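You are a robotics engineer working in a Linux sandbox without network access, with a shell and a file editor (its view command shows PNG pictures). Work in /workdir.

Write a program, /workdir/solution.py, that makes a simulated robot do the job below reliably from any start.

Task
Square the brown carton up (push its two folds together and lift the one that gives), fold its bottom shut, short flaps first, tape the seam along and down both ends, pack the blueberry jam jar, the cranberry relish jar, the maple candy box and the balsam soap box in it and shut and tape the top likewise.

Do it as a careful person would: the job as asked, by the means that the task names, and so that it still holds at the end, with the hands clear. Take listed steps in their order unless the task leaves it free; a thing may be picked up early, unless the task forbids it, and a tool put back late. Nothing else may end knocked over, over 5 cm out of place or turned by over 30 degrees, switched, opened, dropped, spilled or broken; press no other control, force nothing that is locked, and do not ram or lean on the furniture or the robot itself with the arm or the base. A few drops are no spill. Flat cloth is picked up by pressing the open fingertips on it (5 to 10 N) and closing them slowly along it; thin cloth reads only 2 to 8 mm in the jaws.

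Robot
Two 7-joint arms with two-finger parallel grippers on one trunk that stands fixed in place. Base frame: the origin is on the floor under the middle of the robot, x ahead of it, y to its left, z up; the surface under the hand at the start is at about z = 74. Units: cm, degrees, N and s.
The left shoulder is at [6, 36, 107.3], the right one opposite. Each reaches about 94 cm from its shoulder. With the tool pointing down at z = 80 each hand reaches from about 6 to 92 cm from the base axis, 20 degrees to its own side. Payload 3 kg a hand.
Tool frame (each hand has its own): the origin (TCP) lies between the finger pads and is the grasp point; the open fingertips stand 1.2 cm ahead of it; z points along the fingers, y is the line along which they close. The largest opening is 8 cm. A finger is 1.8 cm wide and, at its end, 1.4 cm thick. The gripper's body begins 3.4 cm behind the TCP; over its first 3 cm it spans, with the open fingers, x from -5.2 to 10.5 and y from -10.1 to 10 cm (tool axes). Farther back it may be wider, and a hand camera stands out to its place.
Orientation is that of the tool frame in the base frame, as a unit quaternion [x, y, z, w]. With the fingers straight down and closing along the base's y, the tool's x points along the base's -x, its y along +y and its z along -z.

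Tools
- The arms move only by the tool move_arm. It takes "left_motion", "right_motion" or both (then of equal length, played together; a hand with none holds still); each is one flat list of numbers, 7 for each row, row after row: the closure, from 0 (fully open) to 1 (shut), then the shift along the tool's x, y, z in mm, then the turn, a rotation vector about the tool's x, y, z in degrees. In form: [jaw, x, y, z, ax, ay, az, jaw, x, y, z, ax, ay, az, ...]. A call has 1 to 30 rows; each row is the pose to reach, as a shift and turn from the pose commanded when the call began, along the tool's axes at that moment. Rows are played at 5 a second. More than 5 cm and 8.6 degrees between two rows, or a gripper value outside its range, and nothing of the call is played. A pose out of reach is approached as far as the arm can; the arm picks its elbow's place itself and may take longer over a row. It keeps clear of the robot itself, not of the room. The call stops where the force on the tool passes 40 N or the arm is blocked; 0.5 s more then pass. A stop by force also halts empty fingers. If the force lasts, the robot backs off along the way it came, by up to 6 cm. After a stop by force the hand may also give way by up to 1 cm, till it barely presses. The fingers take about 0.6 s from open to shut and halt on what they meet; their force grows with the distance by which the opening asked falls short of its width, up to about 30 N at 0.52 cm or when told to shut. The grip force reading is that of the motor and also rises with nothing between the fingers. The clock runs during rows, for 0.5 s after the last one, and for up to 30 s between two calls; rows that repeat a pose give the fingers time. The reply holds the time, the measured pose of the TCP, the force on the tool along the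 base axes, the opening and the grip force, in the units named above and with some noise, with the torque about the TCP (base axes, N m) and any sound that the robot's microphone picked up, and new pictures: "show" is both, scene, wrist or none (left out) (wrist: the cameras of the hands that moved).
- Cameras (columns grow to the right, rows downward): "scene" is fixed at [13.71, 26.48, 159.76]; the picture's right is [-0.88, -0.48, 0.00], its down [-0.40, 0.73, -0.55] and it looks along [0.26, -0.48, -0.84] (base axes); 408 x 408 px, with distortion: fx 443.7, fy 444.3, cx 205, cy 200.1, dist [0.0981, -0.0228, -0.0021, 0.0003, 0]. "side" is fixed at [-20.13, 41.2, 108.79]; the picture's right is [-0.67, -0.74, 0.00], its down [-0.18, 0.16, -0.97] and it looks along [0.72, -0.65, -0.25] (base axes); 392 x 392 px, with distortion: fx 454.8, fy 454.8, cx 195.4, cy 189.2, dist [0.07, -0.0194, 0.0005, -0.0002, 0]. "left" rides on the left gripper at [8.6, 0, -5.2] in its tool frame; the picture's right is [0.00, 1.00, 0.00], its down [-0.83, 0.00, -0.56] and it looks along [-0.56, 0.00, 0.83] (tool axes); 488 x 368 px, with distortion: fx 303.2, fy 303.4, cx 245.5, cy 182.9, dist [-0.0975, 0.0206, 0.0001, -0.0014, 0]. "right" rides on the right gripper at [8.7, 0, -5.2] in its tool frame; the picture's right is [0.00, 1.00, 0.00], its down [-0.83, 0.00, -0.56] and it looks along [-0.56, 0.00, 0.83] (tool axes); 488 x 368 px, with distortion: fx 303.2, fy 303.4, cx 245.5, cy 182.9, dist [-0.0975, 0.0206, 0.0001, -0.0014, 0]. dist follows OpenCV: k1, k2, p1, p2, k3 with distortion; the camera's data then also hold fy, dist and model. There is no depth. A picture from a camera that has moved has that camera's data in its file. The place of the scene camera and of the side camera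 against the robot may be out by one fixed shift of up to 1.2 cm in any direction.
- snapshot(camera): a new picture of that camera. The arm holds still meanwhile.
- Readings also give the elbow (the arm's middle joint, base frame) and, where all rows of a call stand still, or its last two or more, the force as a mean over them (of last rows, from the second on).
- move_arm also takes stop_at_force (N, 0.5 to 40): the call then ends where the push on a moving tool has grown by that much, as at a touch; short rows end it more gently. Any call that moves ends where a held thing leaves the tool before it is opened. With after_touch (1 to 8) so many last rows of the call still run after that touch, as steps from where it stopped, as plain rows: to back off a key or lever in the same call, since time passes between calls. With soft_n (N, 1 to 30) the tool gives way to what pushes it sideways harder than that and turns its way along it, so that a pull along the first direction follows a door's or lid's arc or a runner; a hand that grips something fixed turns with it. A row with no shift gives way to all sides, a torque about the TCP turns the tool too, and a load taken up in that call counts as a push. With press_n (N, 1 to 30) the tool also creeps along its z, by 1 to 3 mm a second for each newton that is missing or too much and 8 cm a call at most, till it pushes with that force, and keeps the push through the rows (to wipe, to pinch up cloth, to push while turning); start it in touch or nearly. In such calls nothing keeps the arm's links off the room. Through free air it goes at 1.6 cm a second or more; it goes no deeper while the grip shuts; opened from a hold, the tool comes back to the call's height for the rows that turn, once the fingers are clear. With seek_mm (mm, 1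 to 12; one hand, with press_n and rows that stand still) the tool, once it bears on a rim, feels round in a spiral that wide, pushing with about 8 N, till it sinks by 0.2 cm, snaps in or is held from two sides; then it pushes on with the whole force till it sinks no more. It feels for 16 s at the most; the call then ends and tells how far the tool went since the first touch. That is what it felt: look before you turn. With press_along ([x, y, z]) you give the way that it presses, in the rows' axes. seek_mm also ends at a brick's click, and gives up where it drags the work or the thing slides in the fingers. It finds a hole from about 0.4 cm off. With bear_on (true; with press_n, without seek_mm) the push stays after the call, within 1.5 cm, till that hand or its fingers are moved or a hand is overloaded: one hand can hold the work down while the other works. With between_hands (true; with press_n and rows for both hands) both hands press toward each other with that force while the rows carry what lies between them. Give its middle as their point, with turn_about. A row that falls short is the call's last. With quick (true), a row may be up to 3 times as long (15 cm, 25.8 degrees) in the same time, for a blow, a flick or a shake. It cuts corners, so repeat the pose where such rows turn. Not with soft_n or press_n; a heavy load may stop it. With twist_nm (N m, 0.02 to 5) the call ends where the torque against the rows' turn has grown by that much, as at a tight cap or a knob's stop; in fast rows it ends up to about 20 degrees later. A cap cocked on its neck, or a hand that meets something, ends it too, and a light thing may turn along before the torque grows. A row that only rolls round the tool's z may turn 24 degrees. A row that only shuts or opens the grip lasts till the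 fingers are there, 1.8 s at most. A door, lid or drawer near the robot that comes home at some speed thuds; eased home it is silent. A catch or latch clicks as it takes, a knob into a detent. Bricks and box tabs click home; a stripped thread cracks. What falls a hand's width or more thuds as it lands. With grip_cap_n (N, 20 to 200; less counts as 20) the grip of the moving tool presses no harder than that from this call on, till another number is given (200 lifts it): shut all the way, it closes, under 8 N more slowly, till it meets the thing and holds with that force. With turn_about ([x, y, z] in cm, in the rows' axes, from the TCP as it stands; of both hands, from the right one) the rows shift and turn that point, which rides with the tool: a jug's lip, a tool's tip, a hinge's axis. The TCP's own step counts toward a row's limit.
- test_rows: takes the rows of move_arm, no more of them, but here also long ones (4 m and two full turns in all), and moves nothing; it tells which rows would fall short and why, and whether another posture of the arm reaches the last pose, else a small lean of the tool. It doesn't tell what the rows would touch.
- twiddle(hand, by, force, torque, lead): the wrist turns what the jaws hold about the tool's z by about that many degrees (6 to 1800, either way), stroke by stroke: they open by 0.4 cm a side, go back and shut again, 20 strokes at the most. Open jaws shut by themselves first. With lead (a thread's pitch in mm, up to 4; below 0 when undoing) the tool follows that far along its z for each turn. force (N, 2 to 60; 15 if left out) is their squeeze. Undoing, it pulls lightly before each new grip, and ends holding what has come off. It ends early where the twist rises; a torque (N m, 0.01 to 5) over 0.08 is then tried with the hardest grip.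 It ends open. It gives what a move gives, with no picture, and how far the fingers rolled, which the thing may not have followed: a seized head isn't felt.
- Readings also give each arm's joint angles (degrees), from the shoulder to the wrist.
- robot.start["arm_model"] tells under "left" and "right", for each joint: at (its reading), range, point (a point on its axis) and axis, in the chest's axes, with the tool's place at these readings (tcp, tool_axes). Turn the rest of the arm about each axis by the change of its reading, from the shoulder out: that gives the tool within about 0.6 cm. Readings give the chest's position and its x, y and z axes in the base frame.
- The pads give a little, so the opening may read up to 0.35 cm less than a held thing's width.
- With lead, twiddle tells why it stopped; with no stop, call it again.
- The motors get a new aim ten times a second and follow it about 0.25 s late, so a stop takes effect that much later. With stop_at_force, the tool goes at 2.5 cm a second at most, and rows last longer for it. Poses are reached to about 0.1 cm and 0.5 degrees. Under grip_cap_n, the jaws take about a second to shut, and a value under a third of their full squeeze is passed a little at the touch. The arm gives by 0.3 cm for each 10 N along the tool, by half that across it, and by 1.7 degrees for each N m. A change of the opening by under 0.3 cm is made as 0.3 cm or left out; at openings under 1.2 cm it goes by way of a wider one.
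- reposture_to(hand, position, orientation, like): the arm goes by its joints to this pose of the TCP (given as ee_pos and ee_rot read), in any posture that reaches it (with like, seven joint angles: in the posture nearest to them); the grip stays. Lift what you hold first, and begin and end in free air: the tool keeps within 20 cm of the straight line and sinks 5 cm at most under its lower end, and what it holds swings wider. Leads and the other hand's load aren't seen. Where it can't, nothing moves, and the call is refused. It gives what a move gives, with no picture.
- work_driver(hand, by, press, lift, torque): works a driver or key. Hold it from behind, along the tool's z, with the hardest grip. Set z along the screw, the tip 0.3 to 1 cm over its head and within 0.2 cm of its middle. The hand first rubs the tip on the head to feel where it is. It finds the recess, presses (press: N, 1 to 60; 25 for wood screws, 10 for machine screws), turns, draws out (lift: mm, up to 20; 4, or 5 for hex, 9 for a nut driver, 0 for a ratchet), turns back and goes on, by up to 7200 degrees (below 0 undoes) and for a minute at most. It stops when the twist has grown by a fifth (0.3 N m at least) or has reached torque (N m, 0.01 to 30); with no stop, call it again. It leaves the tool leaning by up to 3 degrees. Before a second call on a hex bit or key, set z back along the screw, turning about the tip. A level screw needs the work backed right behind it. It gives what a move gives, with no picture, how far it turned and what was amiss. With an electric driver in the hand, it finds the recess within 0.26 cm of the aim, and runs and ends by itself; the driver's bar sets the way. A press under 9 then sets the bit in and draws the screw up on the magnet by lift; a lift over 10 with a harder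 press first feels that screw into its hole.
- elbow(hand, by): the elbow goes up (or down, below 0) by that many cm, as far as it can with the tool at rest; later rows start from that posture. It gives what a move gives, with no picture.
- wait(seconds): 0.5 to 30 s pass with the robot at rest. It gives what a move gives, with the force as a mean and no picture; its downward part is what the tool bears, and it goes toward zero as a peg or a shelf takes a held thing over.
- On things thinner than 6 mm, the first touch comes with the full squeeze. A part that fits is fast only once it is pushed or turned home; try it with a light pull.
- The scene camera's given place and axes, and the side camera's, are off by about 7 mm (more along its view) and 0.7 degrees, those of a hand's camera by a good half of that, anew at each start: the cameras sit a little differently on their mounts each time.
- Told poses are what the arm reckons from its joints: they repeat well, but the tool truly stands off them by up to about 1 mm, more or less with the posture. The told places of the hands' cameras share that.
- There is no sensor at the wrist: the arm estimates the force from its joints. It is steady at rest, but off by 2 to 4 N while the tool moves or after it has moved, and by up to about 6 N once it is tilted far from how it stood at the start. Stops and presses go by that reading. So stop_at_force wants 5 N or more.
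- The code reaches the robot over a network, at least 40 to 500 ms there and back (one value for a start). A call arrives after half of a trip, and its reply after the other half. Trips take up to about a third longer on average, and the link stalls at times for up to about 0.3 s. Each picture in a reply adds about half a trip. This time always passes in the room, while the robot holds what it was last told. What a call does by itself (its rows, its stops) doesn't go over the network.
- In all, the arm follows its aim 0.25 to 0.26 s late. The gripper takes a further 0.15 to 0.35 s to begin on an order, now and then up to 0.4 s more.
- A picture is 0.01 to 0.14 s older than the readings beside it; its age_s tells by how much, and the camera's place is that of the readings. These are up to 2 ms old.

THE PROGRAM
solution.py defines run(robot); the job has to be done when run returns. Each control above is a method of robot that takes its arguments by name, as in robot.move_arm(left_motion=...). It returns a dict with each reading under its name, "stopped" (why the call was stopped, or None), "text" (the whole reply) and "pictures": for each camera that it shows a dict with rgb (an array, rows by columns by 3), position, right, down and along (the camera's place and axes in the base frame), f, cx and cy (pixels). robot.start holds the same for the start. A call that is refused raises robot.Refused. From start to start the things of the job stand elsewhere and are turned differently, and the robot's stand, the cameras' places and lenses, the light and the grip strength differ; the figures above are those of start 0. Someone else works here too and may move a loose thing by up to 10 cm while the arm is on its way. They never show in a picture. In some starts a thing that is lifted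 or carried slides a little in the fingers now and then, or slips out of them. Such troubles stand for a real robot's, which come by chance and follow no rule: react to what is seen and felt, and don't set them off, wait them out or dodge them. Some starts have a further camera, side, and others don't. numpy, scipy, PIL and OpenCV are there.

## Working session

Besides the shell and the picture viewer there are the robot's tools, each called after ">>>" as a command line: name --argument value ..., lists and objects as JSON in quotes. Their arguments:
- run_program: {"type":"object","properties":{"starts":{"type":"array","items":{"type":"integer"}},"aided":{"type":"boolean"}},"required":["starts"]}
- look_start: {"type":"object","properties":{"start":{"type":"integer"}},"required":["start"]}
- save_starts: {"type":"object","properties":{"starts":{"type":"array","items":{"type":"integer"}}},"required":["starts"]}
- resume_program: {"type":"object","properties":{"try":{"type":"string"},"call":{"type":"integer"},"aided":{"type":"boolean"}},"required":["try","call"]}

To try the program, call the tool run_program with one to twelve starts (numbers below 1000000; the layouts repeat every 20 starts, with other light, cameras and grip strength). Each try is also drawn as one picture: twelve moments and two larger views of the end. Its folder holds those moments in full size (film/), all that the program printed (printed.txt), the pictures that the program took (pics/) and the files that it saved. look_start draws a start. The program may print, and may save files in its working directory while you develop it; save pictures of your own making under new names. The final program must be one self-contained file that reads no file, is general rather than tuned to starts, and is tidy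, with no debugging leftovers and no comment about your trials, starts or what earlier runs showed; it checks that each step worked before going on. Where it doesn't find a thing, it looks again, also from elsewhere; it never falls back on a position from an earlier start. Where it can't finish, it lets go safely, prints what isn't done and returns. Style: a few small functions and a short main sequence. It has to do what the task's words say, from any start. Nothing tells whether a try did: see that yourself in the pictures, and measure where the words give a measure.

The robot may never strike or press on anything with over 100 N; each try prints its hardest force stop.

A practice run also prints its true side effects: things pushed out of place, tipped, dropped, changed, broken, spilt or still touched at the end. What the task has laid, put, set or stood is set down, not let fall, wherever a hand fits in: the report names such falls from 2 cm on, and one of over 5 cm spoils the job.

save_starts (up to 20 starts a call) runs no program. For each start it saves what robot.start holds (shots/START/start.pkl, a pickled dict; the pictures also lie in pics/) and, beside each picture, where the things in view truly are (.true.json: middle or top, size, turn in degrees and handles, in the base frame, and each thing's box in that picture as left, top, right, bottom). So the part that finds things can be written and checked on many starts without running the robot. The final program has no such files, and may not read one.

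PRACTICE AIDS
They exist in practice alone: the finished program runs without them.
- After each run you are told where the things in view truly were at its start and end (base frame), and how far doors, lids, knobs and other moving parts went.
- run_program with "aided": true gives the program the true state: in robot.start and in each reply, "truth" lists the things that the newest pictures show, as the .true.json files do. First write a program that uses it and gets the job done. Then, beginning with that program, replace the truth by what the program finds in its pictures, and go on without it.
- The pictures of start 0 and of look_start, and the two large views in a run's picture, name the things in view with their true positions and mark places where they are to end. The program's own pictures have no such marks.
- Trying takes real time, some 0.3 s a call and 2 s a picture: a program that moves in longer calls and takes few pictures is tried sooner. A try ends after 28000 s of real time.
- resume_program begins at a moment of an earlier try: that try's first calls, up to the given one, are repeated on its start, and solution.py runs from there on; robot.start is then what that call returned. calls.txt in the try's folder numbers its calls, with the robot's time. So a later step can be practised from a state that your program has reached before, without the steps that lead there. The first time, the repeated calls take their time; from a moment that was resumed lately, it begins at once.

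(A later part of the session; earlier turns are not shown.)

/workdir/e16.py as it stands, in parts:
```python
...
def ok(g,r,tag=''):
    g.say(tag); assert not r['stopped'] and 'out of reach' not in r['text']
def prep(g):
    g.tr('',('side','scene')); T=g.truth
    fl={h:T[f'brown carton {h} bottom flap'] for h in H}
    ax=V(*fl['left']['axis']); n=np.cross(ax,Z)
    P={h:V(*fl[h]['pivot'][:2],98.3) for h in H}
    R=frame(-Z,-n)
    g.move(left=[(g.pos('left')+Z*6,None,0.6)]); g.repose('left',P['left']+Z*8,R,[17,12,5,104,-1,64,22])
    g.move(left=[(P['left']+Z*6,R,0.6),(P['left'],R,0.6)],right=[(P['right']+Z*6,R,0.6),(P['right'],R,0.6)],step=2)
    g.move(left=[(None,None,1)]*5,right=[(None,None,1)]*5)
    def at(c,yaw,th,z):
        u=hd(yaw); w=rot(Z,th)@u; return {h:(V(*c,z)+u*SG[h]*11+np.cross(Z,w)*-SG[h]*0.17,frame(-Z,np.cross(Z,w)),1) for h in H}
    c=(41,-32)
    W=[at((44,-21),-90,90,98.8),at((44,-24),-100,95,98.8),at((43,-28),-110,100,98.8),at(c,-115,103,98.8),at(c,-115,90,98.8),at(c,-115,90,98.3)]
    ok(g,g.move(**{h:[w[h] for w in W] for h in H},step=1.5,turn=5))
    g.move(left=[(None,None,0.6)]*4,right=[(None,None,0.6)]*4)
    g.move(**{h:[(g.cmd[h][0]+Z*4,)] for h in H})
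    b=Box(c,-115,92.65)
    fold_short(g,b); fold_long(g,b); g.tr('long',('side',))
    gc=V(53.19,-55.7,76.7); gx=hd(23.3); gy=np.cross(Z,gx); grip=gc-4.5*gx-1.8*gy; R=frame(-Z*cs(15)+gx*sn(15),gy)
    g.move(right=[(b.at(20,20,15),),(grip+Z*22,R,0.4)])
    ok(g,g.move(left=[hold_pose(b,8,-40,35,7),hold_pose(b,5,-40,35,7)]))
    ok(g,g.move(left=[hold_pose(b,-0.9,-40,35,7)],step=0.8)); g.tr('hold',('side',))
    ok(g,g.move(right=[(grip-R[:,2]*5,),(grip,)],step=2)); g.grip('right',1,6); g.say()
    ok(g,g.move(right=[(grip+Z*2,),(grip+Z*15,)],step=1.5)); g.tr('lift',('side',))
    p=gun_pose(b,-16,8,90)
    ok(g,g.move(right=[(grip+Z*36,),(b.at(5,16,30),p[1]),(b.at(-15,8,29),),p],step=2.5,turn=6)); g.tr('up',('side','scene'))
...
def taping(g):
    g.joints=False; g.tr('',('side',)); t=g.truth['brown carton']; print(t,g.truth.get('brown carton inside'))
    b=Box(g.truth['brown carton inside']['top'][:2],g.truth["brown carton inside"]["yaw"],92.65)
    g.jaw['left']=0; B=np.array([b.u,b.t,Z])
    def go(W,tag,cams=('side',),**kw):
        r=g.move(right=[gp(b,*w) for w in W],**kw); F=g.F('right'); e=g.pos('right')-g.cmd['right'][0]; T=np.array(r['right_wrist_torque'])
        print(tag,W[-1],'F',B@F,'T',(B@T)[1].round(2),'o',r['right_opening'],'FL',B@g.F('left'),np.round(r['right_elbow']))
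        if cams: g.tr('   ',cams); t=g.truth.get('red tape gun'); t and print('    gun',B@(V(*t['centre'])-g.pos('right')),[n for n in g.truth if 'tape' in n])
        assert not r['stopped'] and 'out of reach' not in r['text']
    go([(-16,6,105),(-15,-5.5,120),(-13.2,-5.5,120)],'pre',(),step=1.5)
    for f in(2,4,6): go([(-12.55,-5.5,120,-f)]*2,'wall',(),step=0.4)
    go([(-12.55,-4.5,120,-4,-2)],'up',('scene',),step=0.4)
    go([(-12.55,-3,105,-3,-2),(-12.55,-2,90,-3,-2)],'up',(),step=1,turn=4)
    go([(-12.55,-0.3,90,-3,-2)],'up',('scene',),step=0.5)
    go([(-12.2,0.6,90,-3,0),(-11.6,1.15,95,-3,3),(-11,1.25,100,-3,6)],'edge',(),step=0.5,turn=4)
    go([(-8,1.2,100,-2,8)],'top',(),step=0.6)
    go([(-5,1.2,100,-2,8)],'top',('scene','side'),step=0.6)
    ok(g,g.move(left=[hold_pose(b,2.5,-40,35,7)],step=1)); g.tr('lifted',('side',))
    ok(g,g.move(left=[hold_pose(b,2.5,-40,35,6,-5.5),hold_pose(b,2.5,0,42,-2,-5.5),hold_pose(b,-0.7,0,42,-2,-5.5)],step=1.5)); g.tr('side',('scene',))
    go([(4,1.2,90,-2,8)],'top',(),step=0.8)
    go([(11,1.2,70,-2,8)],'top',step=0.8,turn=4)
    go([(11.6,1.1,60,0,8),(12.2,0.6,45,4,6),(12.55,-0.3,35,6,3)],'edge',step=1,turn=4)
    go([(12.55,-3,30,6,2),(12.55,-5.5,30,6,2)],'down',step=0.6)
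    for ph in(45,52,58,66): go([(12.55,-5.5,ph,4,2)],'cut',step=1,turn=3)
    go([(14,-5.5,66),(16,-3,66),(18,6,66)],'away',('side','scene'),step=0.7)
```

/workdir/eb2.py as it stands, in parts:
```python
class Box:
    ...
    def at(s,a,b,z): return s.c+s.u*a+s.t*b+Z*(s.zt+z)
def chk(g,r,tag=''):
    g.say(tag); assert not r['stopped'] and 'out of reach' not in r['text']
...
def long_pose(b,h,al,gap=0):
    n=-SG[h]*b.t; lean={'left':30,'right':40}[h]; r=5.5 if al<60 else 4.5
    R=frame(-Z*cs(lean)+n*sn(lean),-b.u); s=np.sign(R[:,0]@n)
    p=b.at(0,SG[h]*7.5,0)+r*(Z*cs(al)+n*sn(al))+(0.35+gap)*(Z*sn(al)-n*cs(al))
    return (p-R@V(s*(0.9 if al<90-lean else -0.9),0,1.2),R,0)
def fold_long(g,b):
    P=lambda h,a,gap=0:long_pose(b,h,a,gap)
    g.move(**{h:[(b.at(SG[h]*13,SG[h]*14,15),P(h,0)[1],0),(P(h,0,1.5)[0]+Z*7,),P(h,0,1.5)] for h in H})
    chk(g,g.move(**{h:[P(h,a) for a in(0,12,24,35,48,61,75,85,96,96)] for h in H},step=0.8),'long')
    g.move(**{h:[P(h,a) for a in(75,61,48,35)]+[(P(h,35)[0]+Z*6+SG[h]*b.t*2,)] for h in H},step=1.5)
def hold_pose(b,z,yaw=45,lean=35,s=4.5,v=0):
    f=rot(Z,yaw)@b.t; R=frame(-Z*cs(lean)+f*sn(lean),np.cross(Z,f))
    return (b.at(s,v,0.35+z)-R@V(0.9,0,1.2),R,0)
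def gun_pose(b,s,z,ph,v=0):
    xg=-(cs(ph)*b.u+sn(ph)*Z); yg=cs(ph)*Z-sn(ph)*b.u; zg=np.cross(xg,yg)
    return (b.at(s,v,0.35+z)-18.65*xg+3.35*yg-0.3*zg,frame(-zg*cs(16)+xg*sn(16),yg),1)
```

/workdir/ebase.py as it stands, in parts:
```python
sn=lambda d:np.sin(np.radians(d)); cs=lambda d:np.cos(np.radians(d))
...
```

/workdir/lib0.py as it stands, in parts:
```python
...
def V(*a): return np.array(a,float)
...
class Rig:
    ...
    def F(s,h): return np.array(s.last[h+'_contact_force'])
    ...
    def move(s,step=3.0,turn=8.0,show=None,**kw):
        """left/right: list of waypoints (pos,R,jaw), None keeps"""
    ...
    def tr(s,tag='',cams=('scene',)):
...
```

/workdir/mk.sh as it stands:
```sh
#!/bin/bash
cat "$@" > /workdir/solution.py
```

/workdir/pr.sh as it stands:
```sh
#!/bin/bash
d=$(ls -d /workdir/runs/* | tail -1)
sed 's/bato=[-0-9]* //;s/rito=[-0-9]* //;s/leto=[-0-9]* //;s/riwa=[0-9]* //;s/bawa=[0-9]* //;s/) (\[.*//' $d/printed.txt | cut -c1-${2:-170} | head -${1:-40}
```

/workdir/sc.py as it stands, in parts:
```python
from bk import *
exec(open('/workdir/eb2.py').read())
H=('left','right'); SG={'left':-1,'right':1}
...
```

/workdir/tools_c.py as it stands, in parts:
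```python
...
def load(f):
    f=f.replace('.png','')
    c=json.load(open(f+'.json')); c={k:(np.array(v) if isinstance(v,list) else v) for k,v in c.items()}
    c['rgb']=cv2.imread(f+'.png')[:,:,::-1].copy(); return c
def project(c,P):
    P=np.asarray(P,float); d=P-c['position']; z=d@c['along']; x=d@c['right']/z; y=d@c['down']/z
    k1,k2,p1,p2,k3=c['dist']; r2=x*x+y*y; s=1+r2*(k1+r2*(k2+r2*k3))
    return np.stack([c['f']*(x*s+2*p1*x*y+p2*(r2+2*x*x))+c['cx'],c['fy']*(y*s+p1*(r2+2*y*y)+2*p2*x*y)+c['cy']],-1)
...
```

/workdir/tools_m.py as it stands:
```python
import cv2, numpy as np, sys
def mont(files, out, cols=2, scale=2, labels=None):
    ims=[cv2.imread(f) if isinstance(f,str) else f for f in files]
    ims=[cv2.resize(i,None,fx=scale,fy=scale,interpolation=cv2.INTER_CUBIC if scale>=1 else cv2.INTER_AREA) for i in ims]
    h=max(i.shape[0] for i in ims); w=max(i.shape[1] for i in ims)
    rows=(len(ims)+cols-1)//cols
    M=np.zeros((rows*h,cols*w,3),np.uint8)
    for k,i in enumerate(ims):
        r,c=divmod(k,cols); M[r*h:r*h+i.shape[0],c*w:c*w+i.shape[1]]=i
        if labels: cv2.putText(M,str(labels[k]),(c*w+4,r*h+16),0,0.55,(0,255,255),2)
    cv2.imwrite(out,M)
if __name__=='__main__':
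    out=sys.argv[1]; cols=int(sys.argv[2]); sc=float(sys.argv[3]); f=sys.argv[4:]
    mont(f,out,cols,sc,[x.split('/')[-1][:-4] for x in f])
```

```bash
cd /workdir
python3 - <<'E'
s=open('/workdir/eb2.py').read()
s=s.replace("p=b.at(0,SG[h]*7.5,0)+r*","p=b.at({'left':3,'right':-4}[h],SG[h]*7.5,0)+r*")
s=s.replace("""    g.move(**{h:[P(h,a) for a in(75,61,48,35)]+[(P(h,35)[0]+Z*6+SG[h]*b.t*2,)] for h in H},step=1.5)
""","""    p=P('left',96)[0]
    chk(g,g.move(left=[(p+Z*3,),hold_pose(b,2.5,-25,50,6,-1),hold_pose(b,-0.8,-25,50,6,-0.3)],step=1,turn=6),'hold')
    p=P('right',96)[0]
    chk(g,g.move(right=[(p+Z*3+b.t,),(p+Z*8+b.t*8,)],step=2))
""")
s=s.replace("(b.at(SG[h]*13,SG[h]*14,15),P(h,0)[1],0)","(b.at(SG[h]*13,SG[h]*12,15),P(h,0)[1],0)")
open('/workdir/eb2.py','w').write(s)
s=open('/workdir/e16.py').read()
s=s.replace("c=(41,-32)","c=(44,-26)").replace("at((44,-24),-100,95,98.8),at((43,-28),-110,100,98.8)","at((44,-23),-100,95,98.8),at((44,-25),-106,100,98.8)").replace("-115","-112")
a=s.index("    g.move(right=[(b.at(20,20,15),)"); b=s.index("    ok(g,g.move(right=[(grip-R")
s=s[:a]+"    ok(g,g.move(right=[(b.at(20,18,12),),(grip+Z*22,R,0.4)]))\n"+s[b:]
a=s.index("    p=gun_pose(b,-16,8,90)"); b=s.index("def run")
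s=s[:a]+"""    ok(g,g.move(right=[(grip+Z*26,),gun_pose(b,24,3,70,8)],step=2.5,turn=6))
    ok(g,g.move(right=[gun_pose(b,8,4,90,7),gun_pose(b,-6,4,90,7),gun_pose(b,-16,3,100)],step=2.5,turn=6)); g.tr('up',('side','scene'))
"""+s[b:]
s=s.replace("go([(-16,6,105),(-15,-5.5,120),(-13.2,-5.5,120)]","go([(-16,3,100),(-15,-5.5,115),(-13.2,-5.5,115)]").replace("5,120,-","5,115,-")
s=s.replace("    go([(-5,1.2,100,-2,8)],'top',('scene','side'),step=0.6)\n","    go([(-7,1.2,100,-2,8)],'top',('scene','side'),step=0.6)\n")
s=s.replace("hold_pose(b,2.5,-40,35,7)","hold_pose(b,2.0,-25,50,6,-0.3)").replace("hold_pose(b,2.5,-40,35,6,-5.5),hold_pose(b,2.5,0,42,-2,-5.5),hold_pose(b,-0.7,0,42,-2,-5.5)","hold_pose(b,2.0,0,50,2,-5.5),hold_pose(b,-0.7,0,50,2,-5.5)")
open('/workdir/e16.py','w').write(s)
E
./mk.sh lib0.py ebase.py eb2.py e16.py
```

```text
(no output)
```

>>> resume_program --try "019_start14" --call 33 --aided true

```text
start 14: the program ran to its end; ended at 189 s after 63 calls; force stops 0; side effects: gift carton front bottom is still touched; gift gun is still touched; picture: runs/030_start14/film.png
truly, at the start (base frame, cm): brown carton middle [47.6, -17.6, 74.2], turned -94.0 degrees; blueberry jam jar middle [63.4, 6.1, 76.8], turned 159.0 degrees; brown carton inside top [42.7, -17.3, 81.8], turned -94.0 degrees; cranberry relish jar middle [64.2, 14.7, 76.8], turned -90.0 degrees; maple candy box middle [42.0, 3.3, 75.5], turned -137.0 degrees; balsam soap box middle [44.9, 17.2, 75.5], turned -153.0 degrees; brown carton back wall middle [46.5, -32.6, 75.1], turned to 178.0 degrees (shut 90.0, open 0.0); brown carton back bottom flap middle [37.1, -31.9, 75.1], turned to 0.0 degrees (shut 90.0, open 0.0); brown carton right wall middle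 [46.2, -36.1, 74.4], turned to 2.0 degrees (shut 90.0, open 0.0); brown carton back top flap middle [55.8, -33.3, 75.1], turned to 0.0 degrees (shut 90.0, open 0.0); brown carton right bottom flap middle [37.2, -35.4, 74.4], turned to -0.0 degrees (shut 90.0, open 0.0); brown carton left wall middle [47.9, -14.1, 74.8], turned to 2.0 degrees (shut 90.0, open 0.0); brown carton front bottom flap middle [38.3, -16.9, 74.2], turned to 0.0 degrees (shut 90.0, open 0.0); brown carton left bottom flap middle [38.9, -13.4, 74.8], turned to 0.0 degrees (shut 90.0, open 0.0); brown carton right top flap middle [55.2, -36.8, 74.4], turned to -0.0 degrees (shut 90.0, open 0.0); brown carton front top flap middle [57.0, -18.3, 74.2], turned to 0.0 degrees (shut 90.0, open 0.0)
truly, at the end (base frame, cm): brown carton middle [33.9, -28.6, 87.1], turned -122.0 degrees; blueberry jam jar middle [63.4, 6.1, 76.8], turned 159.0 degrees; cranberry relish jar middle [64.2, 14.7, 76.8], turned -90.0 degrees; maple candy box middle [42.0, 3.3, 75.5], turned -137.0 degrees; balsam soap box middle [44.9, 17.2, 75.5], turned -153.0 degrees; brown carton front bottom flap middle [37.1, -30.6, 92.7], turned to 90.3 degrees (shut 90.0, open 0.0); red tape gun middle [36.4, -42.7, 114.9], turned 71.0 degrees; brown carton left bottom flap middle [44.0, -26.6, 92.3], turned to 90.0 degrees (shut 90.0, open 0.0); brown carton back bottom flap middle [43.3, -35.3, 92.7], turned to 90.0 degrees (shut 90.0, open 0.0); brown carton left wall middle [46.2, -23.5, 87.1], turned to 87.4 degrees (shut 90.0, open 0.0); brown carton right bottom flap middle [36.4, -39.2, 92.3], turned to 90.1 degrees (shut 90.0, open 0.0); brown carton back wall middle [46.5, -37.3, 87.1], turned to 92.6 degrees (shut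 90.0, open 0.0); brown carton front top flap middle [33.8, -28.6, 77.8], turned to -0.3 degrees (shut 90.0, open 0.0); brown carton right wall middle [34.2, -42.4, 87.1], turned to 87.4 degrees (shut 90.0, open 0.0); brown carton left top flap middle [46.2, -23.5, 78.2], turned to 0.0 degrees (shut 90.0, open 0.0); brown carton back top flap middle [46.4, -37.2, 77.8], turned to 1.9 degrees (shut 90.0, open 0.0)
truly, parts that move: brown carton back wall turns from 90 (shut) to 0 (open) degrees: 178 at the start, 90.1 to 178 on the way, 92.6 at the end; brown carton back bottom flap turns from 90 (shut) to 0 (open) degrees: 0 at the start, 0 to 90.3 on the way, 90 at the end; brown carton right wall turns from 90 (shut) to 0 (open) degrees: 2 at the start, 2 to 89.9 on the way, 87.4 at the end; brown carton back top flap turns from 90 (shut) to 0 (open) degrees: 0 at the start, -0.5 to 1.9 on the way, 1.9 at the end; brown carton right bottom flap turns from 90 (shut) to 0 (open) degrees: -0 at the start, -0.1 to 160.1 on the way, 90.1 at the end; brown carton left wall turns from 90 (shut) to 0 (open) degrees: 2 at the start, 2 to 89.9 on the way, 87.4 at the end; brown carton front bottom flap turns from 90 (shut) to 0 (open) degrees: 0 at the start, 0 to 90.3 on the way, 90.3 at the end; brown carton left bottom flap turns from 90 (shut) to 0 (open) degrees: 0 at the start, -0.1 to 159.3 on the way, 90 at the end
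5.2 ] T 0.57 o 2.99 FL [ 0.17 -0.15 14.6 ] [ 20. -34. 137.]
TEXT ['heard: rip, rip, rip']
top (11, 1.2, 70, -2, 8) F [-0.33 -0.24  1.3 ] T 0.3 o 2.27 FL [ 0.35  0.47 14.2 ] [ 17. -38. 138.]
    babo=90 bawa=93 frbo=90 frto=2 lebo=90 leto=0 lewa=87 ribo=90 riwa=87 ([33.7, -28.4, 87.1], -122.0, 90) ([40.2, -32.5, 92.1], -122.0)
    gun [-3.27  0.14 -3.44] ['red tape gun']
TEXT ['heard: rip']
edge (12.55, -0.3, 35, 6, 3) F [ 1.36 -2.58  1.3 ] T 0.86 o 2.27 FL [-0.22  0.02 14.8 ] [ 21. -40. 136.]
    babo=90 bawa=93 frbo=90 frto=1 lebo=90 leto=0 lewa=87 ribo=90 riwa=87 ([33.7, -28.4, 87.1], -122.0, 90) ([40.2, -32.5, 92.1], -122.0)
    gun [-4.67  0.14 -0.77] ['red tape gun']
TEXT ['heard: rip, rip']
down (12.55, -5.5, 30, 6, 2) F [ 2.59 -1.87  2.6 ] T 1.38 o 2.93 FL [ 0.76  0.52 15.2 ] [ 24. -41. 134.]
    babo=90 bawa=93 frbo=90 frto=1 lebo=90 leto=0 lewa=87 ribo=90 riwa=87 ([33.8, -28.5, 87.1], -122.0, 90) ([40.2, -32.6, 92.1], -122.0)
    gun [-4.68  0.05  0.98] ['red tape gun']
TEXT ['heard: rip']
cut (12.55, -5.5, 45, 4, 2) F [0.48 0.95 2.8 ] T 1.56 o 3.17 FL [ 1.26  1.16 13.6 ] [ 21. -39. 136.]
    babo=90 bawa=93 frbo=90 frto=0 lebo=90 leto=0 lewa=87 ribo=90 riwa=87 ([33.8, -28.5, 87.1], -122.0, 90) ([40.3, -32.6, 92.1], -122.0)
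    gun [-4.89  0.12  0.06] ['red tape gun']
TEXT ['heard: rip']
cut (12.55, -5.5, 52, 4, 2) F [ 3.05 -1.68  4.2 ] T 1.73 o 3.28 FL [ 0.07  1.43 13.1 ] [ 21. -39. 136.]
    babo=90 bawa=93 frbo=90 frto=0 lebo=90 leto=0 lewa=87 ribo=90 riwa=87 ([33.8, -28.5, 87.1], -122.0, 90) ([40.3, -32.6, 92.1], -122.0)
    gun [-4.89  0.11 -0.3 ] ['red tape gun']
cut (12.55, -5.5, 58, 4, 2) F [ 3.09 -1.77  5.9 ] T 1.6 o 3.41 FL [ 0.16  0.93 13.3 ] [ 20. -38. 137.]
    babo=90 bawa=93 frbo=90 frto=0 lebo=90 leto=0 lewa=87 ribo=90 riwa=87 ([33.8, -28.5, 87.1], -122.0, 90) ([40.3, -32.6, 92.1], -122.0)
    gun [-4.8   0.12 -0.59] ['red tape gun']
TEXT ['heard: rip']
cut (12.55, -5.5, 66, 4, 2) F [ 2.61 -2.18 12.  ] T 2.1 o 3.65 FL [ 0.16  0.93 13.3 ] [ 19. -38. 137.]
    babo=90 bawa=93 frbo=90 frto=0 lebo=90 leto=0 lewa=87 ribo=90 riwa=87 ([33.8, -28.5, 87.1], -122.0, 90) ([40.3, -32.6, 92.1], -122.0)
    gun [-4.73  0.2  -0.82] ['red tape gun']
TEXT ['heard: rip, rip']
away (18, 6, 66) F [ 0.95 -1.02 -7.8 ] T -0.03 o 2.68 FL [-0.32  0.52 12.8 ] [ 15. -39. 139.]
    babo=90 bawa=93 frbo=90 frto=-0 lebo=90 leto=0 lewa=87 ribo=90 riwa=87 ([33.9, -28.6, 87.1], -122.0, 90) ([40.4, -32.7, 92.1], -122.0)
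    gun [-3.69  0.01 -2.51] ['red tape gun']
```

```bash
cd /workdir && ./pr.sh 44 190 | grep -v "^    gun" | sed 's/| r .*F\[/| rF[/' | tail -36; cat runs/030_start14/calls.txt | tail -62 | awk '{printf "%s:%s%s ",$1,$2,substr($4,1,1)}'; python3 tools_m.py tmp/a.png 4 1 runs/030_start14/film/0[4-9]*.png runs/030_start14/film/1*.png
```

```text
 t=108.5 | l [ 41.13 -31.18  94.31] err [-0.11  0.02  0.65] 0.7 F[-1.8 -1.8 14.3] o8.01 g0.1 | rF[-1.5 -0.3 -3.4] o8.01 g0.1 [47, 37, 14, 
long babo=90 frbo=90 frto=3 lebo=90 lewa=90 ribo=90 ([36.3, -23.3, 87.1], -112.0, 90
 t=113.3 | l [ 41.14 -31.17  94.31] err [-0.1   0.03  0.65] 0.7 F[-1.8 -0.3 13.7] o8.01 g0.1 | rF[-1.3 -0.7 -1.9] o4.8 g0.1 [47, 37, 14, 9
 t=116.6 | l [ 41.14 -31.17  94.31] err [-0.1   0.03  0.65] 0.7 F[-0.5 -0.1 14.1] o8.01 g0.0 | rF[ 0.1 -0.9 -1.6] o4.8 g0.0 [47, 37, 14, 9
 t=119.0 | l [ 41.13 -31.18  94.31] err [-0.11  0.02  0.65] 0.7 F[-0.5 -0.3 13.3] o8.01 g0.0 | rF[-0.4  0.5  0.5] o2.2 g24.9 [47, 37, 14, 
 t=121.9 | l [ 41.15 -31.2   94.31] err [-0.09  0.    0.65] 0.7 F[-1.3 -1.2 14.1] o8.01 g0.0 | rF[-1.3 -1.8 -8.2] o2.2 g24.8 [47, 37, 14, 
lift babo=90 frbo=90 frto=3 lebo=90 lewa=90 ribo=90 ([36.3, -23.3, 87.1], -112.0, 90
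 t=127.3 | l [ 41.13 -31.17  94.31] err [-0.11  0.03  0.65] 0.7 F[-1.   0.4 16.1] o8.01 g0.2 | rF[-1.8 -1.1 -6. ] o2.2 g25.4 [47, 37, 14, 96,
 t=132.6 | l [ 41.13 -31.19  94.31] err [-0.11  0.01  0.65] 0.7 F[-0.5 -0.3 12.9] o8.01 g0.1 | rF[-1.6 -1.7 -7.3] o2.2 g25.2 [47, 37, 14, 
up babo=90 frbo=90 frto=3 lebo=90 lewa=89 ribo=90 ([36.3, -23.3, 87.1], -112.0, 90
 babo=90 frbo=90 frto=3 lebo=90 lewa=89 ribo=90 ([36.3, -23.3, 87.1], -112.0, 90
{'name': 'brown carton', 'centre': [36.3, -23.3, 87.1], 'size': [22.0, 11.1, 0.4], 'yaw': -112.0, 'tilt': 90, 'foot_top_z': [81.6, 92.7]} {'name': 'brown carton inside', 'top': [43.4, -26.1,
pre (-13.2, -5.5, 115) F [ 0.12 -1.89 -6.5 ] T 0.12 o 2.2 FL [ 1.15  0.36 12.5 ] [ 32. -24. 124.]
wall (-12.55, -5.5, 115, -2) F [-1.84 -0.53 -7.2 ] T 0.44 o 2.2 FL [ 1.19  0.26 12.7 ] [ 31. -24. 124.]
TEXT ['heard: rip']
wall (-12.55, -5.5, 115, -4) F [-3.71 -0.96 -6.4 ] T 0.65 o 2.22 FL [ 1.19  0.26 12.6 ] [ 31. -25. 125.]
wall (-12.55, -5.5, 115, -6) F [-3.66  0.79 -5.7 ] T 0.87 o 2.24 FL [ 1.    0.19 13.7 ] [ 31. -24. 125.]
up (-12.55, -4.5, 115, -4, -2) F [-1.95 -0.25 -5.9 ] T 0.64 o 2.24 FL [ 1.04  0.1  13.3 ] [ 31. -24. 125.]
    babo=90 frbo=90 frto=2 lebo=90 lewa=89 ribo=90 ([36.3, -23.3, 87.1], -112.0, 90
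up (-12.55, -2, 90, -3, -2) F [-1.06 -0.86 -6.4 ] T 0.57 o 2.22 FL [ 1.39  0.02 13.  ] [ 26. -29. 132.]
up (-12.55, -0.3, 90, -3, -2) F [-1.48 -1.68 -6.8 ] T 0.5 o 2.22 FL [ 1.41  0.25 13.2 ] [ 26. -29. 133.]
    babo=90 frbo=90 frto=2 lebo=90 lewa=89 ribo=90 ([36.3, -23.3, 87.1], -112.0, 90
TEXT ['heard: rip']
edge (-11, 1.25, 100, -3, 6) F [-4.64 -0.26 -1.3 ] T 0.7 o 2.22 FL [ 1.41  0.25 13.5 ] [ 27. -28. 131.]
top (-8, 1.2, 100, -2, 8) F [-7.29 -0.9   9.7 ] T 0.91 o 2.51 FL [ 1.45  0.69 12.9 ] [ 26. -29. 132.]
top (-7, 1.2, 100, -2, 8) F [-6.96 -0.12 14.9 ] T 0.94 o 2.62 FL [ 1.48  0.6  12.5 ] [ 25. -29. 133.]
    babo=90 frbo=90 frto=2 lebo=90 lewa=90 ribo=90 ([36.3, -23.3, 87.1], -112.0, 90
 t=155.2 | l [ 40.54 -31.2   96.36] err [-0.1  0.1 -0.1] 0.3 F[-1.7 -1.   1.7] o8.01 g0.0 | rF[ 2.6  6.5 15.1] o2.62 g24.5
lifted babo=90 frbo=90 frto=2 lebo=90 lewa=90 ribo=90 ([36.3, -23.3, 87.1], -112.0, 90
 t=157.8 | l [ 37.21 -25.74  94.34] err [-0.03  0.03  0.58] 0.6 F[ 0.  -0.8 12.4] o8.01 g0.2 | rF[ 2.5  6.4 14.8] o2.62 g24.9
side babo=90 frbo=90 frto=2 lebo=90 lewa=90 ribo=90 ([36.3, -23.3, 87.1], -112.0, 90
TEXT ['heard: rip']
top (4, 1.2, 90, -2, 8) F [-0.81 -1.19  5.2 ] T 0.57 o 2.99 FL [ 0.17 -0.15 14.6 ] [ 20. -34. 137.]
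TEXT ['heard: rip, rip, rip']
top (11, 1.2, 70, -2, 8) F [-0.33 -0.24  1.3 ] T 0.3 o 2.27 FL [ 0.35  0.47 14.2 ] [ 17. -38. 138.]
    babo=90 frbo=90 frto=2 lebo=90 lewa=87 ribo=90 ([33.7, -28.4, 87.1], -122.0, 90
35:63.2s 36:65.5m 37:71.9r 38:74.8m 39:77.2m 40:80.6m 41:82.6m 42:83.8m 43:85.9m 44:91.1m 45:94.7m 46:98.6m 47:103.0m 48:106.4m 49:108.5m 50:108.8s 51:113.3m 52:116.6m 53:119.0m 54:121.9m 55:122.2s 56:127.3m 57:132.6m 58:132.9s 59:133.3s 60:133.7s 61:137.0m 62:138.5m 63:139.7m 64:140.9m 65:142.2m 66:142.5s 67:145.7m 68:147.3m 69:147.6s 70:150.2m 71:151.9m 72:153.1m 73:153.3s 74:153.7s 75:155.2m 76:155.5s 77:157.8m 78:158.1s 79:162.8m 80:167.2m 81:167.5s 82:171.2m 83:171.4s 84:174.8m 85:175.0s 86:176.9m 87:177.2s 88:178.7m 89:179.0s 90:180.5m 91:180.8s 92:182.3m 93:182.6s 94:188.0m 95:188.3s 96:188.7s 
```

View /workdir/tmp/a.png

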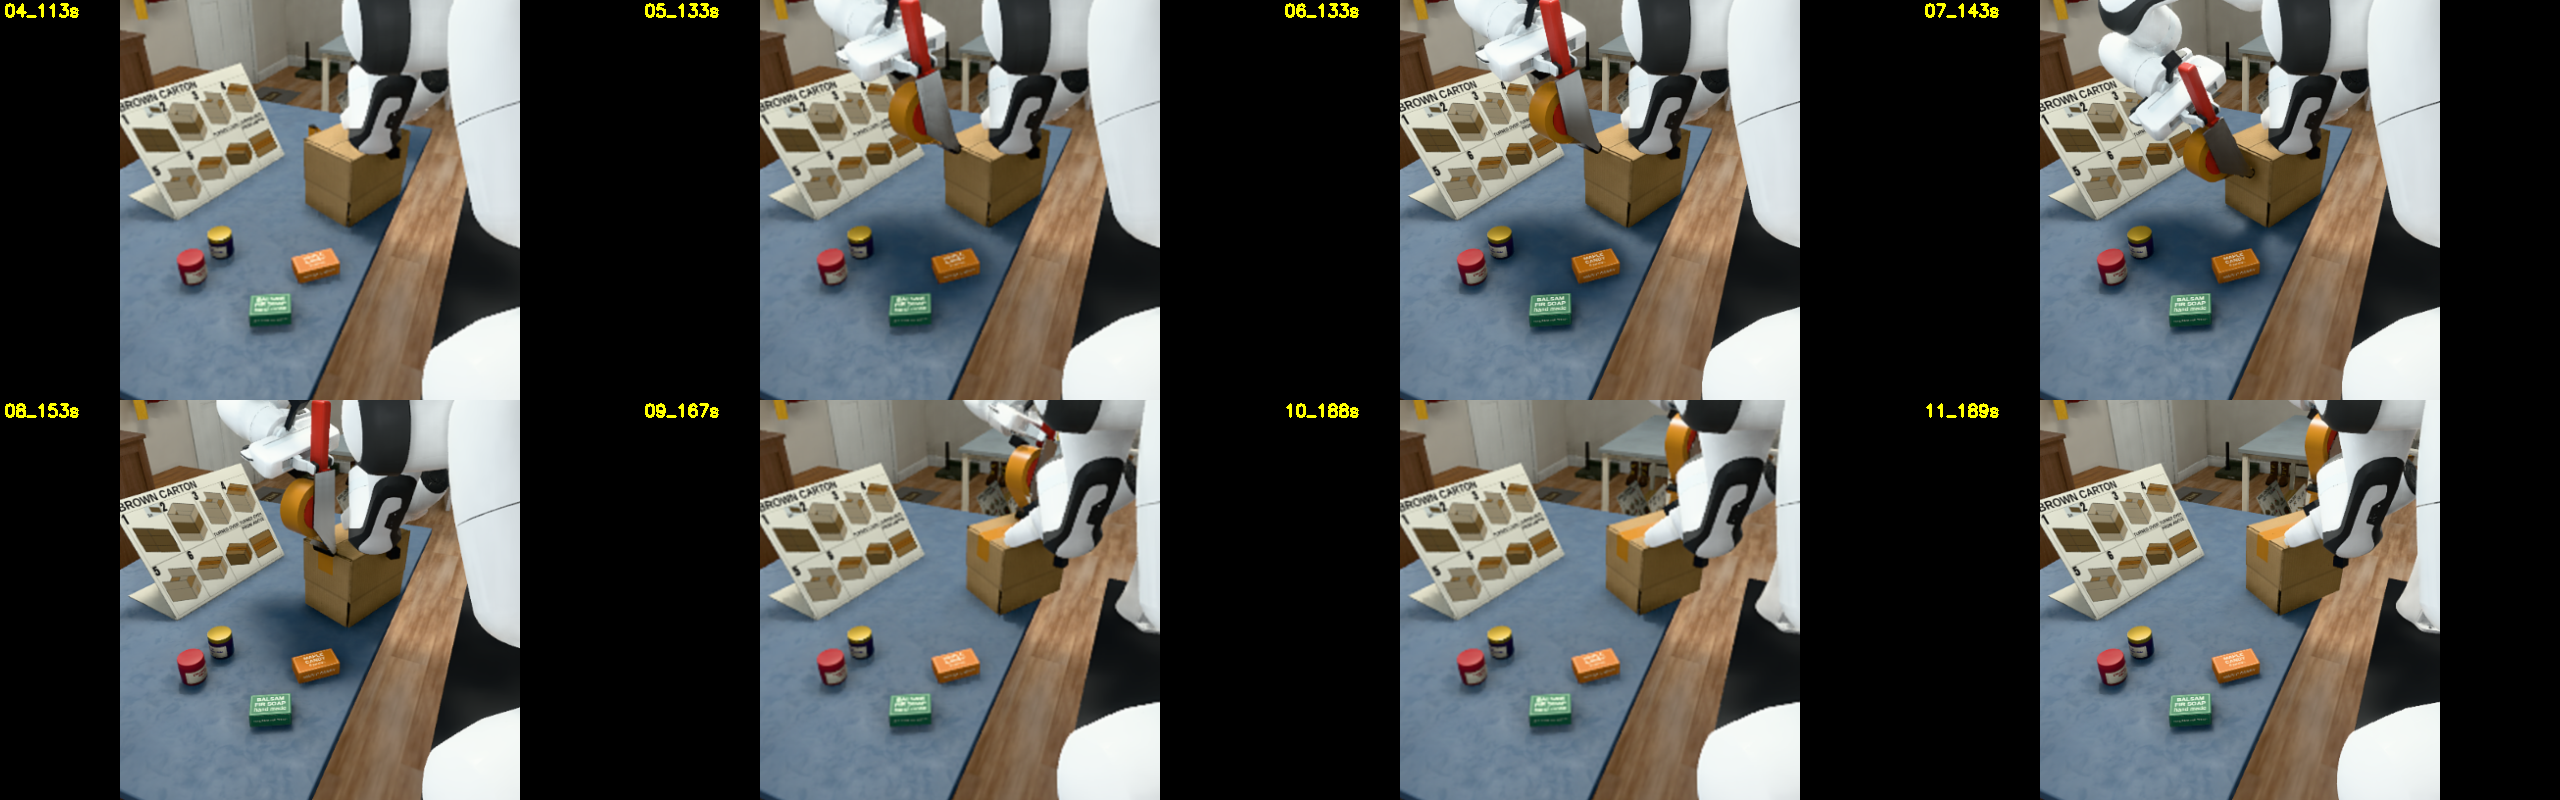

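```bash
cd /workdir
ls runs/030_start14/pics | grep png | tr '\n' ' '; grep "gun \[" runs/030_start14/printed.txt | head -4; python3 - <<'E'
from tools_c import *
import glob
fs=sorted(glob.glob('runs/030_start14/pics/*_s*.png'))
u=np.array([np.cos(np.radians(-112)),np.sin(np.radians(-112)),0]); t=np.cross([0,0,1],u)
ims=[];lab=[]
for f in fs[8:16]:
    c=load(f); p=project(c,np.array([43.4,-26.1,95])-8*u).astype(int); ims.append(cv2.imread(f)[max(p[1]-50,0):p[1]+50,max(p[0]-60,0):p[0]+60]); lab.append(f[-13:-4])
mont(ims,'tmp/a.png',4,3.6,lab)
E
```

```text
046_side.png 047_side.png 048_scene.png 069_side.png 076_side.png 080_side.png 081_scene.png 082_side.png 089_scene.png 092_scene.png 096_scene.png 097_side.png 099_side.png 101_scene.png 105_side.png 107_side.png 109_side.png 112_side.png 114_side.png 116_side.png 118_side.png 121_side.png 122_scene.png     gun [ 0.23  0.12 -5.09] ['red tape gun']
    gun [-1.91  0.13 -4.75] ['red tape gun']
    gun [-2.02  0.03 -4.57] ['red tape gun']
    gun [-3.27  0.14 -3.44] ['red tape gun']
```

View /workdir/tmp/a.png

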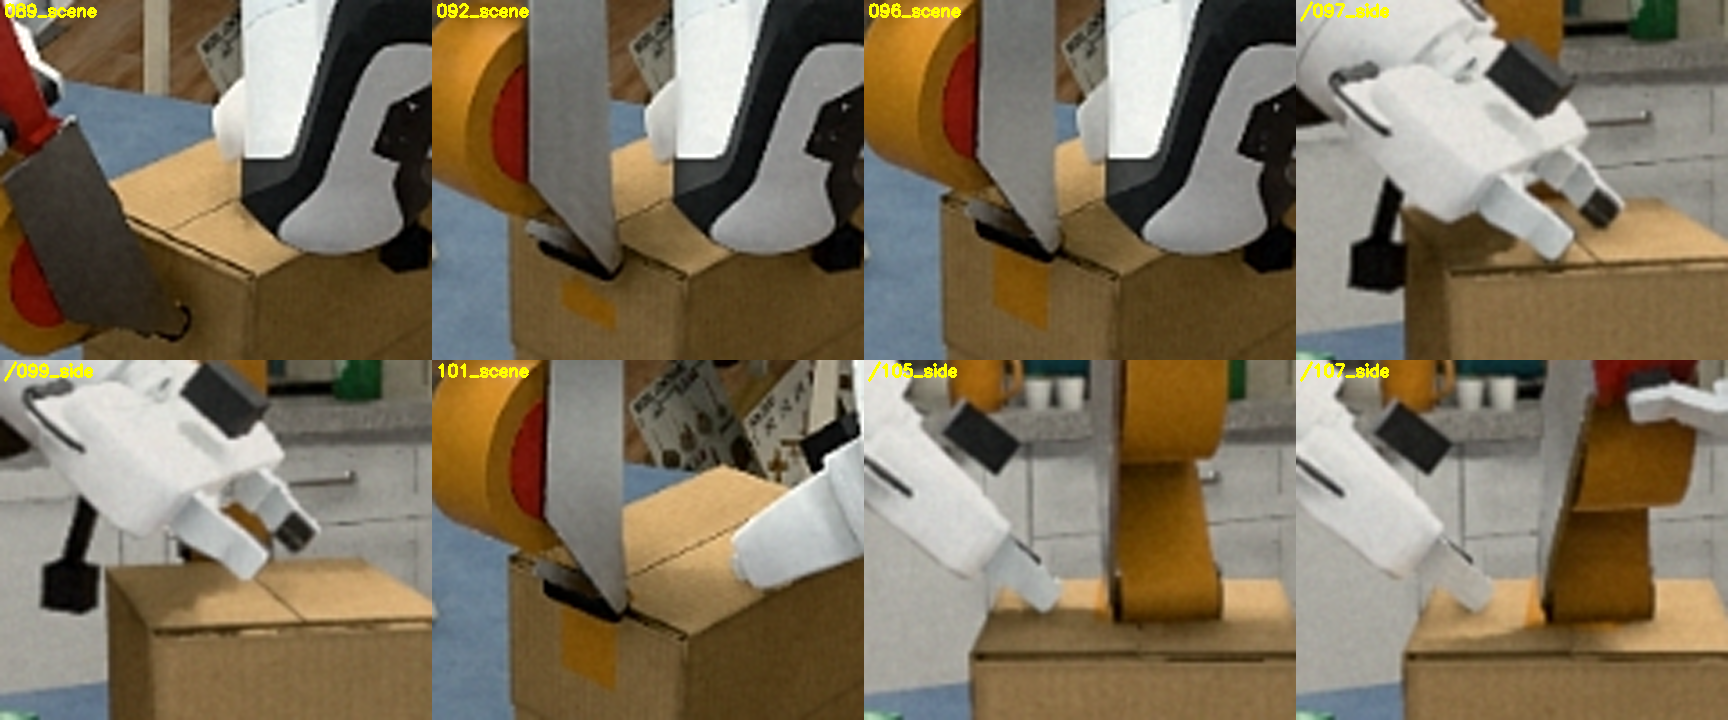

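```bash
cd /workdir && cat > e17.py <<'E'
def gp(b,s,z,ph,fs=0,fz=0):
    """roller centre at (s,z) while the carton pushes it with (fs,fz)"""
    l=V(18.65*cs(ph)-3.35*sn(ph),18.65*sn(ph)+3.35*cs(ph)); m=V(-l[1],l[0]); F=V(fs,fz)
    e=0.04*F+0.00055*m*(m@F)
    return gun_pose(b,s-e[0],z-e[1],ph)
def ok(g,r,tag=''):
    assert not r['stopped'] and 'out of reach' not in r['text']
def run(robot):
    g=Rig(robot); g.joints=False; b=Box((43.4,-26.1),-112,92.65)
    g.jaw['left']=0; B=np.array([b.u,b.t,Z]); g.cmd['left']=hold_pose(b,-0.8,-25,50,6,-0.3)[:2]
    def go(W,tag,cams=('side',),**kw):
        r=g.move(right=[gp(b,*w) for w in W],**kw); F=g.F('right'); T=np.array(r['right_wrist_torque'])
        print(tag,W[-1],'F',B@F,'T',(B@T)[1].round(2),'o',r['right_opening'],'FL',B@g.F('left'))
        if cams: g.tr('   ',cams)
        ok(g,r)
    go([(-16,3,100),(-15,-5.5,115),(-13.2,-5.5,115)],'pre',(),step=1.5)
    go([(-12.55,-5.5,115,-4)]*3,'wall',(),step=0.4)
    go([(-12.55,-4.5,112,-3.5,-1),(-12.55,-2.5,100,-3,-1),(-12.55,-0.5,88,-3,-1)],'up',(),step=0.6,turn=4)
    go([(-12.5,1.0,85),(-11.8,2,80),(-10.4,2,80)],'over',('scene',),step=0.6)
    go([(-10.4,1.2,80,0,4)]*2,'down',(),step=0.4)
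    go([(-7,1.2,78,-1,5)],'top',('scene',),step=0.6)
    ok(g,g.move(left=[hold_pose(b,2.0,-25,50,6,-0.3),hold_pose(b,2.0,0,50,2,-5.5),hold_pose(b,-0.8,0,50,2,-5.5)],step=1.5))
    go([(0,1.2,72,-1,5)],'top',(),step=0.8)
    go([(10.5,1.2,60,-1,5)],'top',step=0.8,turn=4)
    go([(11.3,1.2,50,0,4),(12.1,0.7,40,2,3),(12.55,-0.5,32,4,1)],'edge',step=1,turn=4)
    go([(12.55,-3,30,4,1),(12.55,-6,30,4,1)],'down',step=0.6)
    for ph,s in((45,12.55),(52,12.55),(58,12.8),(66,13.1),(75,13.4)): go([(s,-6,ph,3,0)],'cut',step=1,turn=3)
    go([(15,-6,66)],'away',step=0.7)
    go([(18,-5,66),(20,4,66)],'away',('side','scene'),step=0.7)
E
./mk.sh lib0.py ebase.py eb2.py e17.py
```

```text
(no output)
```

>>> resume_program --try "030_start14" --call 60 --aided true

```text
start 14: the program ran to its end; ended at 187 s after 31 calls; force stops 0; side effects: gift carton front bottom is still touched; gift gun is still touched; picture: runs/031_start14/film.png
truly, at the start (base frame, cm): brown carton middle [47.6, -17.6, 74.2], turned -94.0 degrees; blueberry jam jar middle [63.4, 6.1, 76.8], turned 159.0 degrees; brown carton inside top [42.7, -17.3, 81.8], turned -94.0 degrees; cranberry relish jar middle [64.2, 14.7, 76.8], turned -90.0 degrees; maple candy box middle [42.0, 3.3, 75.5], turned -137.0 degrees; balsam soap box middle [44.9, 17.2, 75.5], turned -153.0 degrees; brown carton back wall middle [46.5, -32.6, 75.1], turned to 178.0 degrees (shut 90.0, open 0.0); brown carton back bottom flap middle [37.1, -31.9, 75.1], turned to 0.0 degrees (shut 90.0, open 0.0); brown carton right wall middle [46.2, -36.1, 74.4], turned to 2.0 degrees (shut 90.0, open 0.0); brown carton back top flap middle [55.8, -33.3, 75.1], turned to 0.0 degrees (shut 90.0, open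 0.0); brown carton right bottom flap middle [37.2, -35.4, 74.4], turned to -0.0 degrees (shut 90.0, open 0.0); brown carton left wall middle [47.9, -14.1, 74.8], turned to 2.0 degrees (shut 90.0, open 0.0); brown carton front bottom flap middle [38.3, -16.9, 74.2], turned to 0.0 degrees (shut 90.0, open 0.0); brown carton left bottom flap middle [38.9, -13.4, 74.8], turned to 0.0 degrees (shut 90.0, open 0.0); brown carton right top flap middle [55.2, -36.8, 74.4], turned to -0.0 degrees (shut 90.0, open 0.0); brown carton front top flap middle [57.0, -18.3, 74.2], turned to 0.0 degrees (shut 90.0, open 0.0)
truly, at the end (base frame, cm): brown carton middle [38.7, -17.7, 87.1], turned -104.0 degrees; blueberry jam jar middle [63.4, 6.1, 76.8], turned 159.0 degrees; brown carton inside top [46.1, -19.6, 92.1], turned -104.0 degrees; cranberry relish jar middle [64.2, 14.7, 76.8], turned -90.0 degrees; maple candy box middle [42.0, 3.3, 75.5], turned -137.0 degrees; balsam soap box middle [44.9, 17.2, 75.5], turned -153.0 degrees; brown carton right bottom flap middle [44.3, -26.8, 92.3], turned to 90.0 degrees (shut 90.0, open 0.0); red tape gun middle [35.7, -45.7, 111.8], turned 58.0 degrees; brown carton front bottom flap middle [42.4, -18.6, 92.7], turned to 90.3 degrees (shut 90.0, open 0.0); brown carton right wall middle [43.4, -30.5, 87.1], turned to 89.4 degrees (shut 90.0, open 0.0); brown carton back bottom flap middle [49.8, -20.6, 92.7], turned to 90.3 degrees (shut 90.0, open 0.0); brown carton left bottom flap middle [47.9, -12.5, 92.3], turned to 90.0 degrees (shut 90.0, open 0.0); brown carton right top flap middle [43.4, -30.5, 78.2], turned to -0.0 degrees (shut 90.0, open 0.0); brown carton back wall middle [53.6, -21.6, 87.1], turned to 90.6 degrees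 (shut 90.0, open 0.0); brown carton front top flap middle [38.6, -17.6, 77.8], turned to -1.2 degrees (shut 90.0, open 0.0); brown carton left wall middle [48.9, -8.8, 87.1], turned to 89.4 degrees (shut 90.0, open 0.0)
truly, parts that move: brown carton back wall turns from 90 (shut) to 0 (open) degrees: 178 at the start, 90.1 to 178 on the way, 90.6 at the end; brown carton back bottom flap turns from 90 (shut) to 0 (open) degrees: 0 at the start, 0 to 90.4 on the way, 90.3 at the end; brown carton right wall turns from 90 (shut) to 0 (open) degrees: 2 at the start, 2 to 89.9 on the way, 89.4 at the end; brown carton back top flap turns from 90 (shut) to 0 (open) degrees: 0 at the start, -0.5 to 1.1 on the way, -0.5 at the end; brown carton right bottom flap turns from 90 (shut) to 0 (open) degrees: -0 at the start, -0.1 to 160.1 on the way, 90 at the end; brown carton left wall turns from 90 (shut) to 0 (open) degrees: 2 at the start, 2 to 89.9 on the way, 89.4 at the end; brown carton front bottom flap turns from 90 (shut) to 0 (open) degrees: 0 at the start, 0 to 90.3 on the way, 90.3 at the end; brown carton left bottom flap turns from 90 (shut) to 0 (open) degrees: 0 at the start, -0.1 to 159.3 on the way, 90 at the end
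a=89 ribo=90 rito=-0 riwa=89 ([36.4, -23.3, 87.1], -112.0, 90) ([43.5, -26.1, 92.1], -112.0)
TEXT ['heard: rip']
TEXT ['heard: rip, rip']
top (0, 1.2, 72, -1, 5) F [-0.3  -0.34  4.8 ] T 0.49 o 2.2 FL [ 1.26 -0.46 14.7 ]
TEXT ['heard: rip, rip, rip']
top (10.5, 1.2, 60, -1, 5) F [-1.59 -0.86  2.2 ] T 0.58 o 2.2 FL [ 1.32 -0.33 14.6 ]
    babo=90 bawa=91 frbo=90 frto=1 lebo=90 lewa=89 ribo=90 rito=-0 riwa=89 ([36.4, -23.3, 87.1], -112.0, 90) ([43.6, -26.2, 92.1], -112.0)
edge (12.55, -0.5, 32, 4, 1) F [10.46 -0.52  9.3 ] T 0.69 o 2.2 FL [ 2.08  1.27 16.  ]
    babo=90 bawa=91 frbo=90 frto=1 lebo=90 lewa=89 ribo=90 rito=-0 riwa=89 ([36.4, -23.3, 87.1], -112.0, 90) ([43.6, -26.2, 92.1], -112.0)
down (12.55, -6, 30, 4, 1) F [10.04 -2.42  4.  ] T 1.31 o 2.93 FL [ 1.56  0.95 15.6 ]
    babo=90 bawa=91 frbo=90 frto=-0 lebo=90 lewa=89 ribo=90 rito=-0 riwa=89 ([37.3, -21.4, 87.1], -109.0, 90) ([44.6, -23.9, 92.1], -109.0)
cut (12.55, -6, 45, 3, 0) F [15.09 -2.1   9.  ] T 1.2 o 3.1 FL [ 0.83  0.88 16.4 ]
    babo=90 bawa=91 frbo=90 frto=-1 lebo=90 lewa=89 ribo=90 rito=-0 riwa=89 ([37.9, -19.8, 87.1], -107.0, 90) ([45.3, -22.0, 92.1], -107.0)
cut (12.55, -6, 52, 3, 0) F [11.94 -1.   10.1 ] T 1.22 o 3.21 FL [ 2.66  0.1  15.  ]
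    babo=90 bawa=91 frbo=90 frto=-2 lebo=90 lewa=89 ribo=90 rito=-0 riwa=89 ([38.4, -18.9, 87.1], -106.0, 90) ([45.8, -21.0, 92.1], -106.0)
cut (12.8, -6, 58, 3, 0) F [11.72 -0.44 12.1 ] T 1.17 o 3.34 FL [ 2.79  0.05 14.5 ]
    babo=90 bawa=91 frbo=90 frto=-4 lebo=90 lewa=89 ribo=91 rito=-0 riwa=89 ([39.0, -18.2, 87.1], -105.0, 90) ([46.4, -20.2, 92.1], -105.0)
TEXT ['heard: snap']
cut (13.1, -6, 66, 3, 0) F [ 1.92 -2.35 -6.1 ] T -0.25 o 2.2 FL [ 2.4  -0.33 13.4 ]
    babo=90 bawa=91 frbo=90 frto=-1 lebo=90 lewa=89 ribo=90 rito=-0 riwa=89 ([38.7, -17.7, 87.1], -104.0, 90) ([46.1, -19.6, 92.1], -104.0)
cut (13.4, -6, 75, 3, 0) F [ 0.97 -1.33 -7.5 ] T -0.14 o 2.2 FL [ 2.14 -0.22 13.6 ]
    babo=90 bawa=91 frbo=90 frto=-1 lebo=90 lewa=89 ribo=90 rito=-0 riwa=89 ([38.7, -17.7, 87.1], -104.0, 90) ([46.1, -19.6, 92.1], -104.0)
away (15, -6, 66) F [ 1.68 -1.48 -7.4 ] T -0.16 o 2.2 FL [ 2.13  1.4  13.9 ]
    babo=90 bawa=91 frbo=90 frto=-1 lebo=90 lewa=89 ribo=90 rito=-0 riwa=89 ([38.7, -17.7, 87.1], -104.0, 90) ([46.1, -19.6, 92.1], -104.0)
away (20, 4, 66) F [ 0.43 -0.26 -6.5 ] T -0.11 o 2.2 FL [ 1.93  1.64 13.9 ]
    babo=90 bawa=91 frbo=90 frto=-1 lebo=90 lewa=89 ribo=90 rito=-0 riwa=89 ([38.7, -17.7, 87.1], -104.0, 90) ([46.1, -19.6, 92.1], -104.0)
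```

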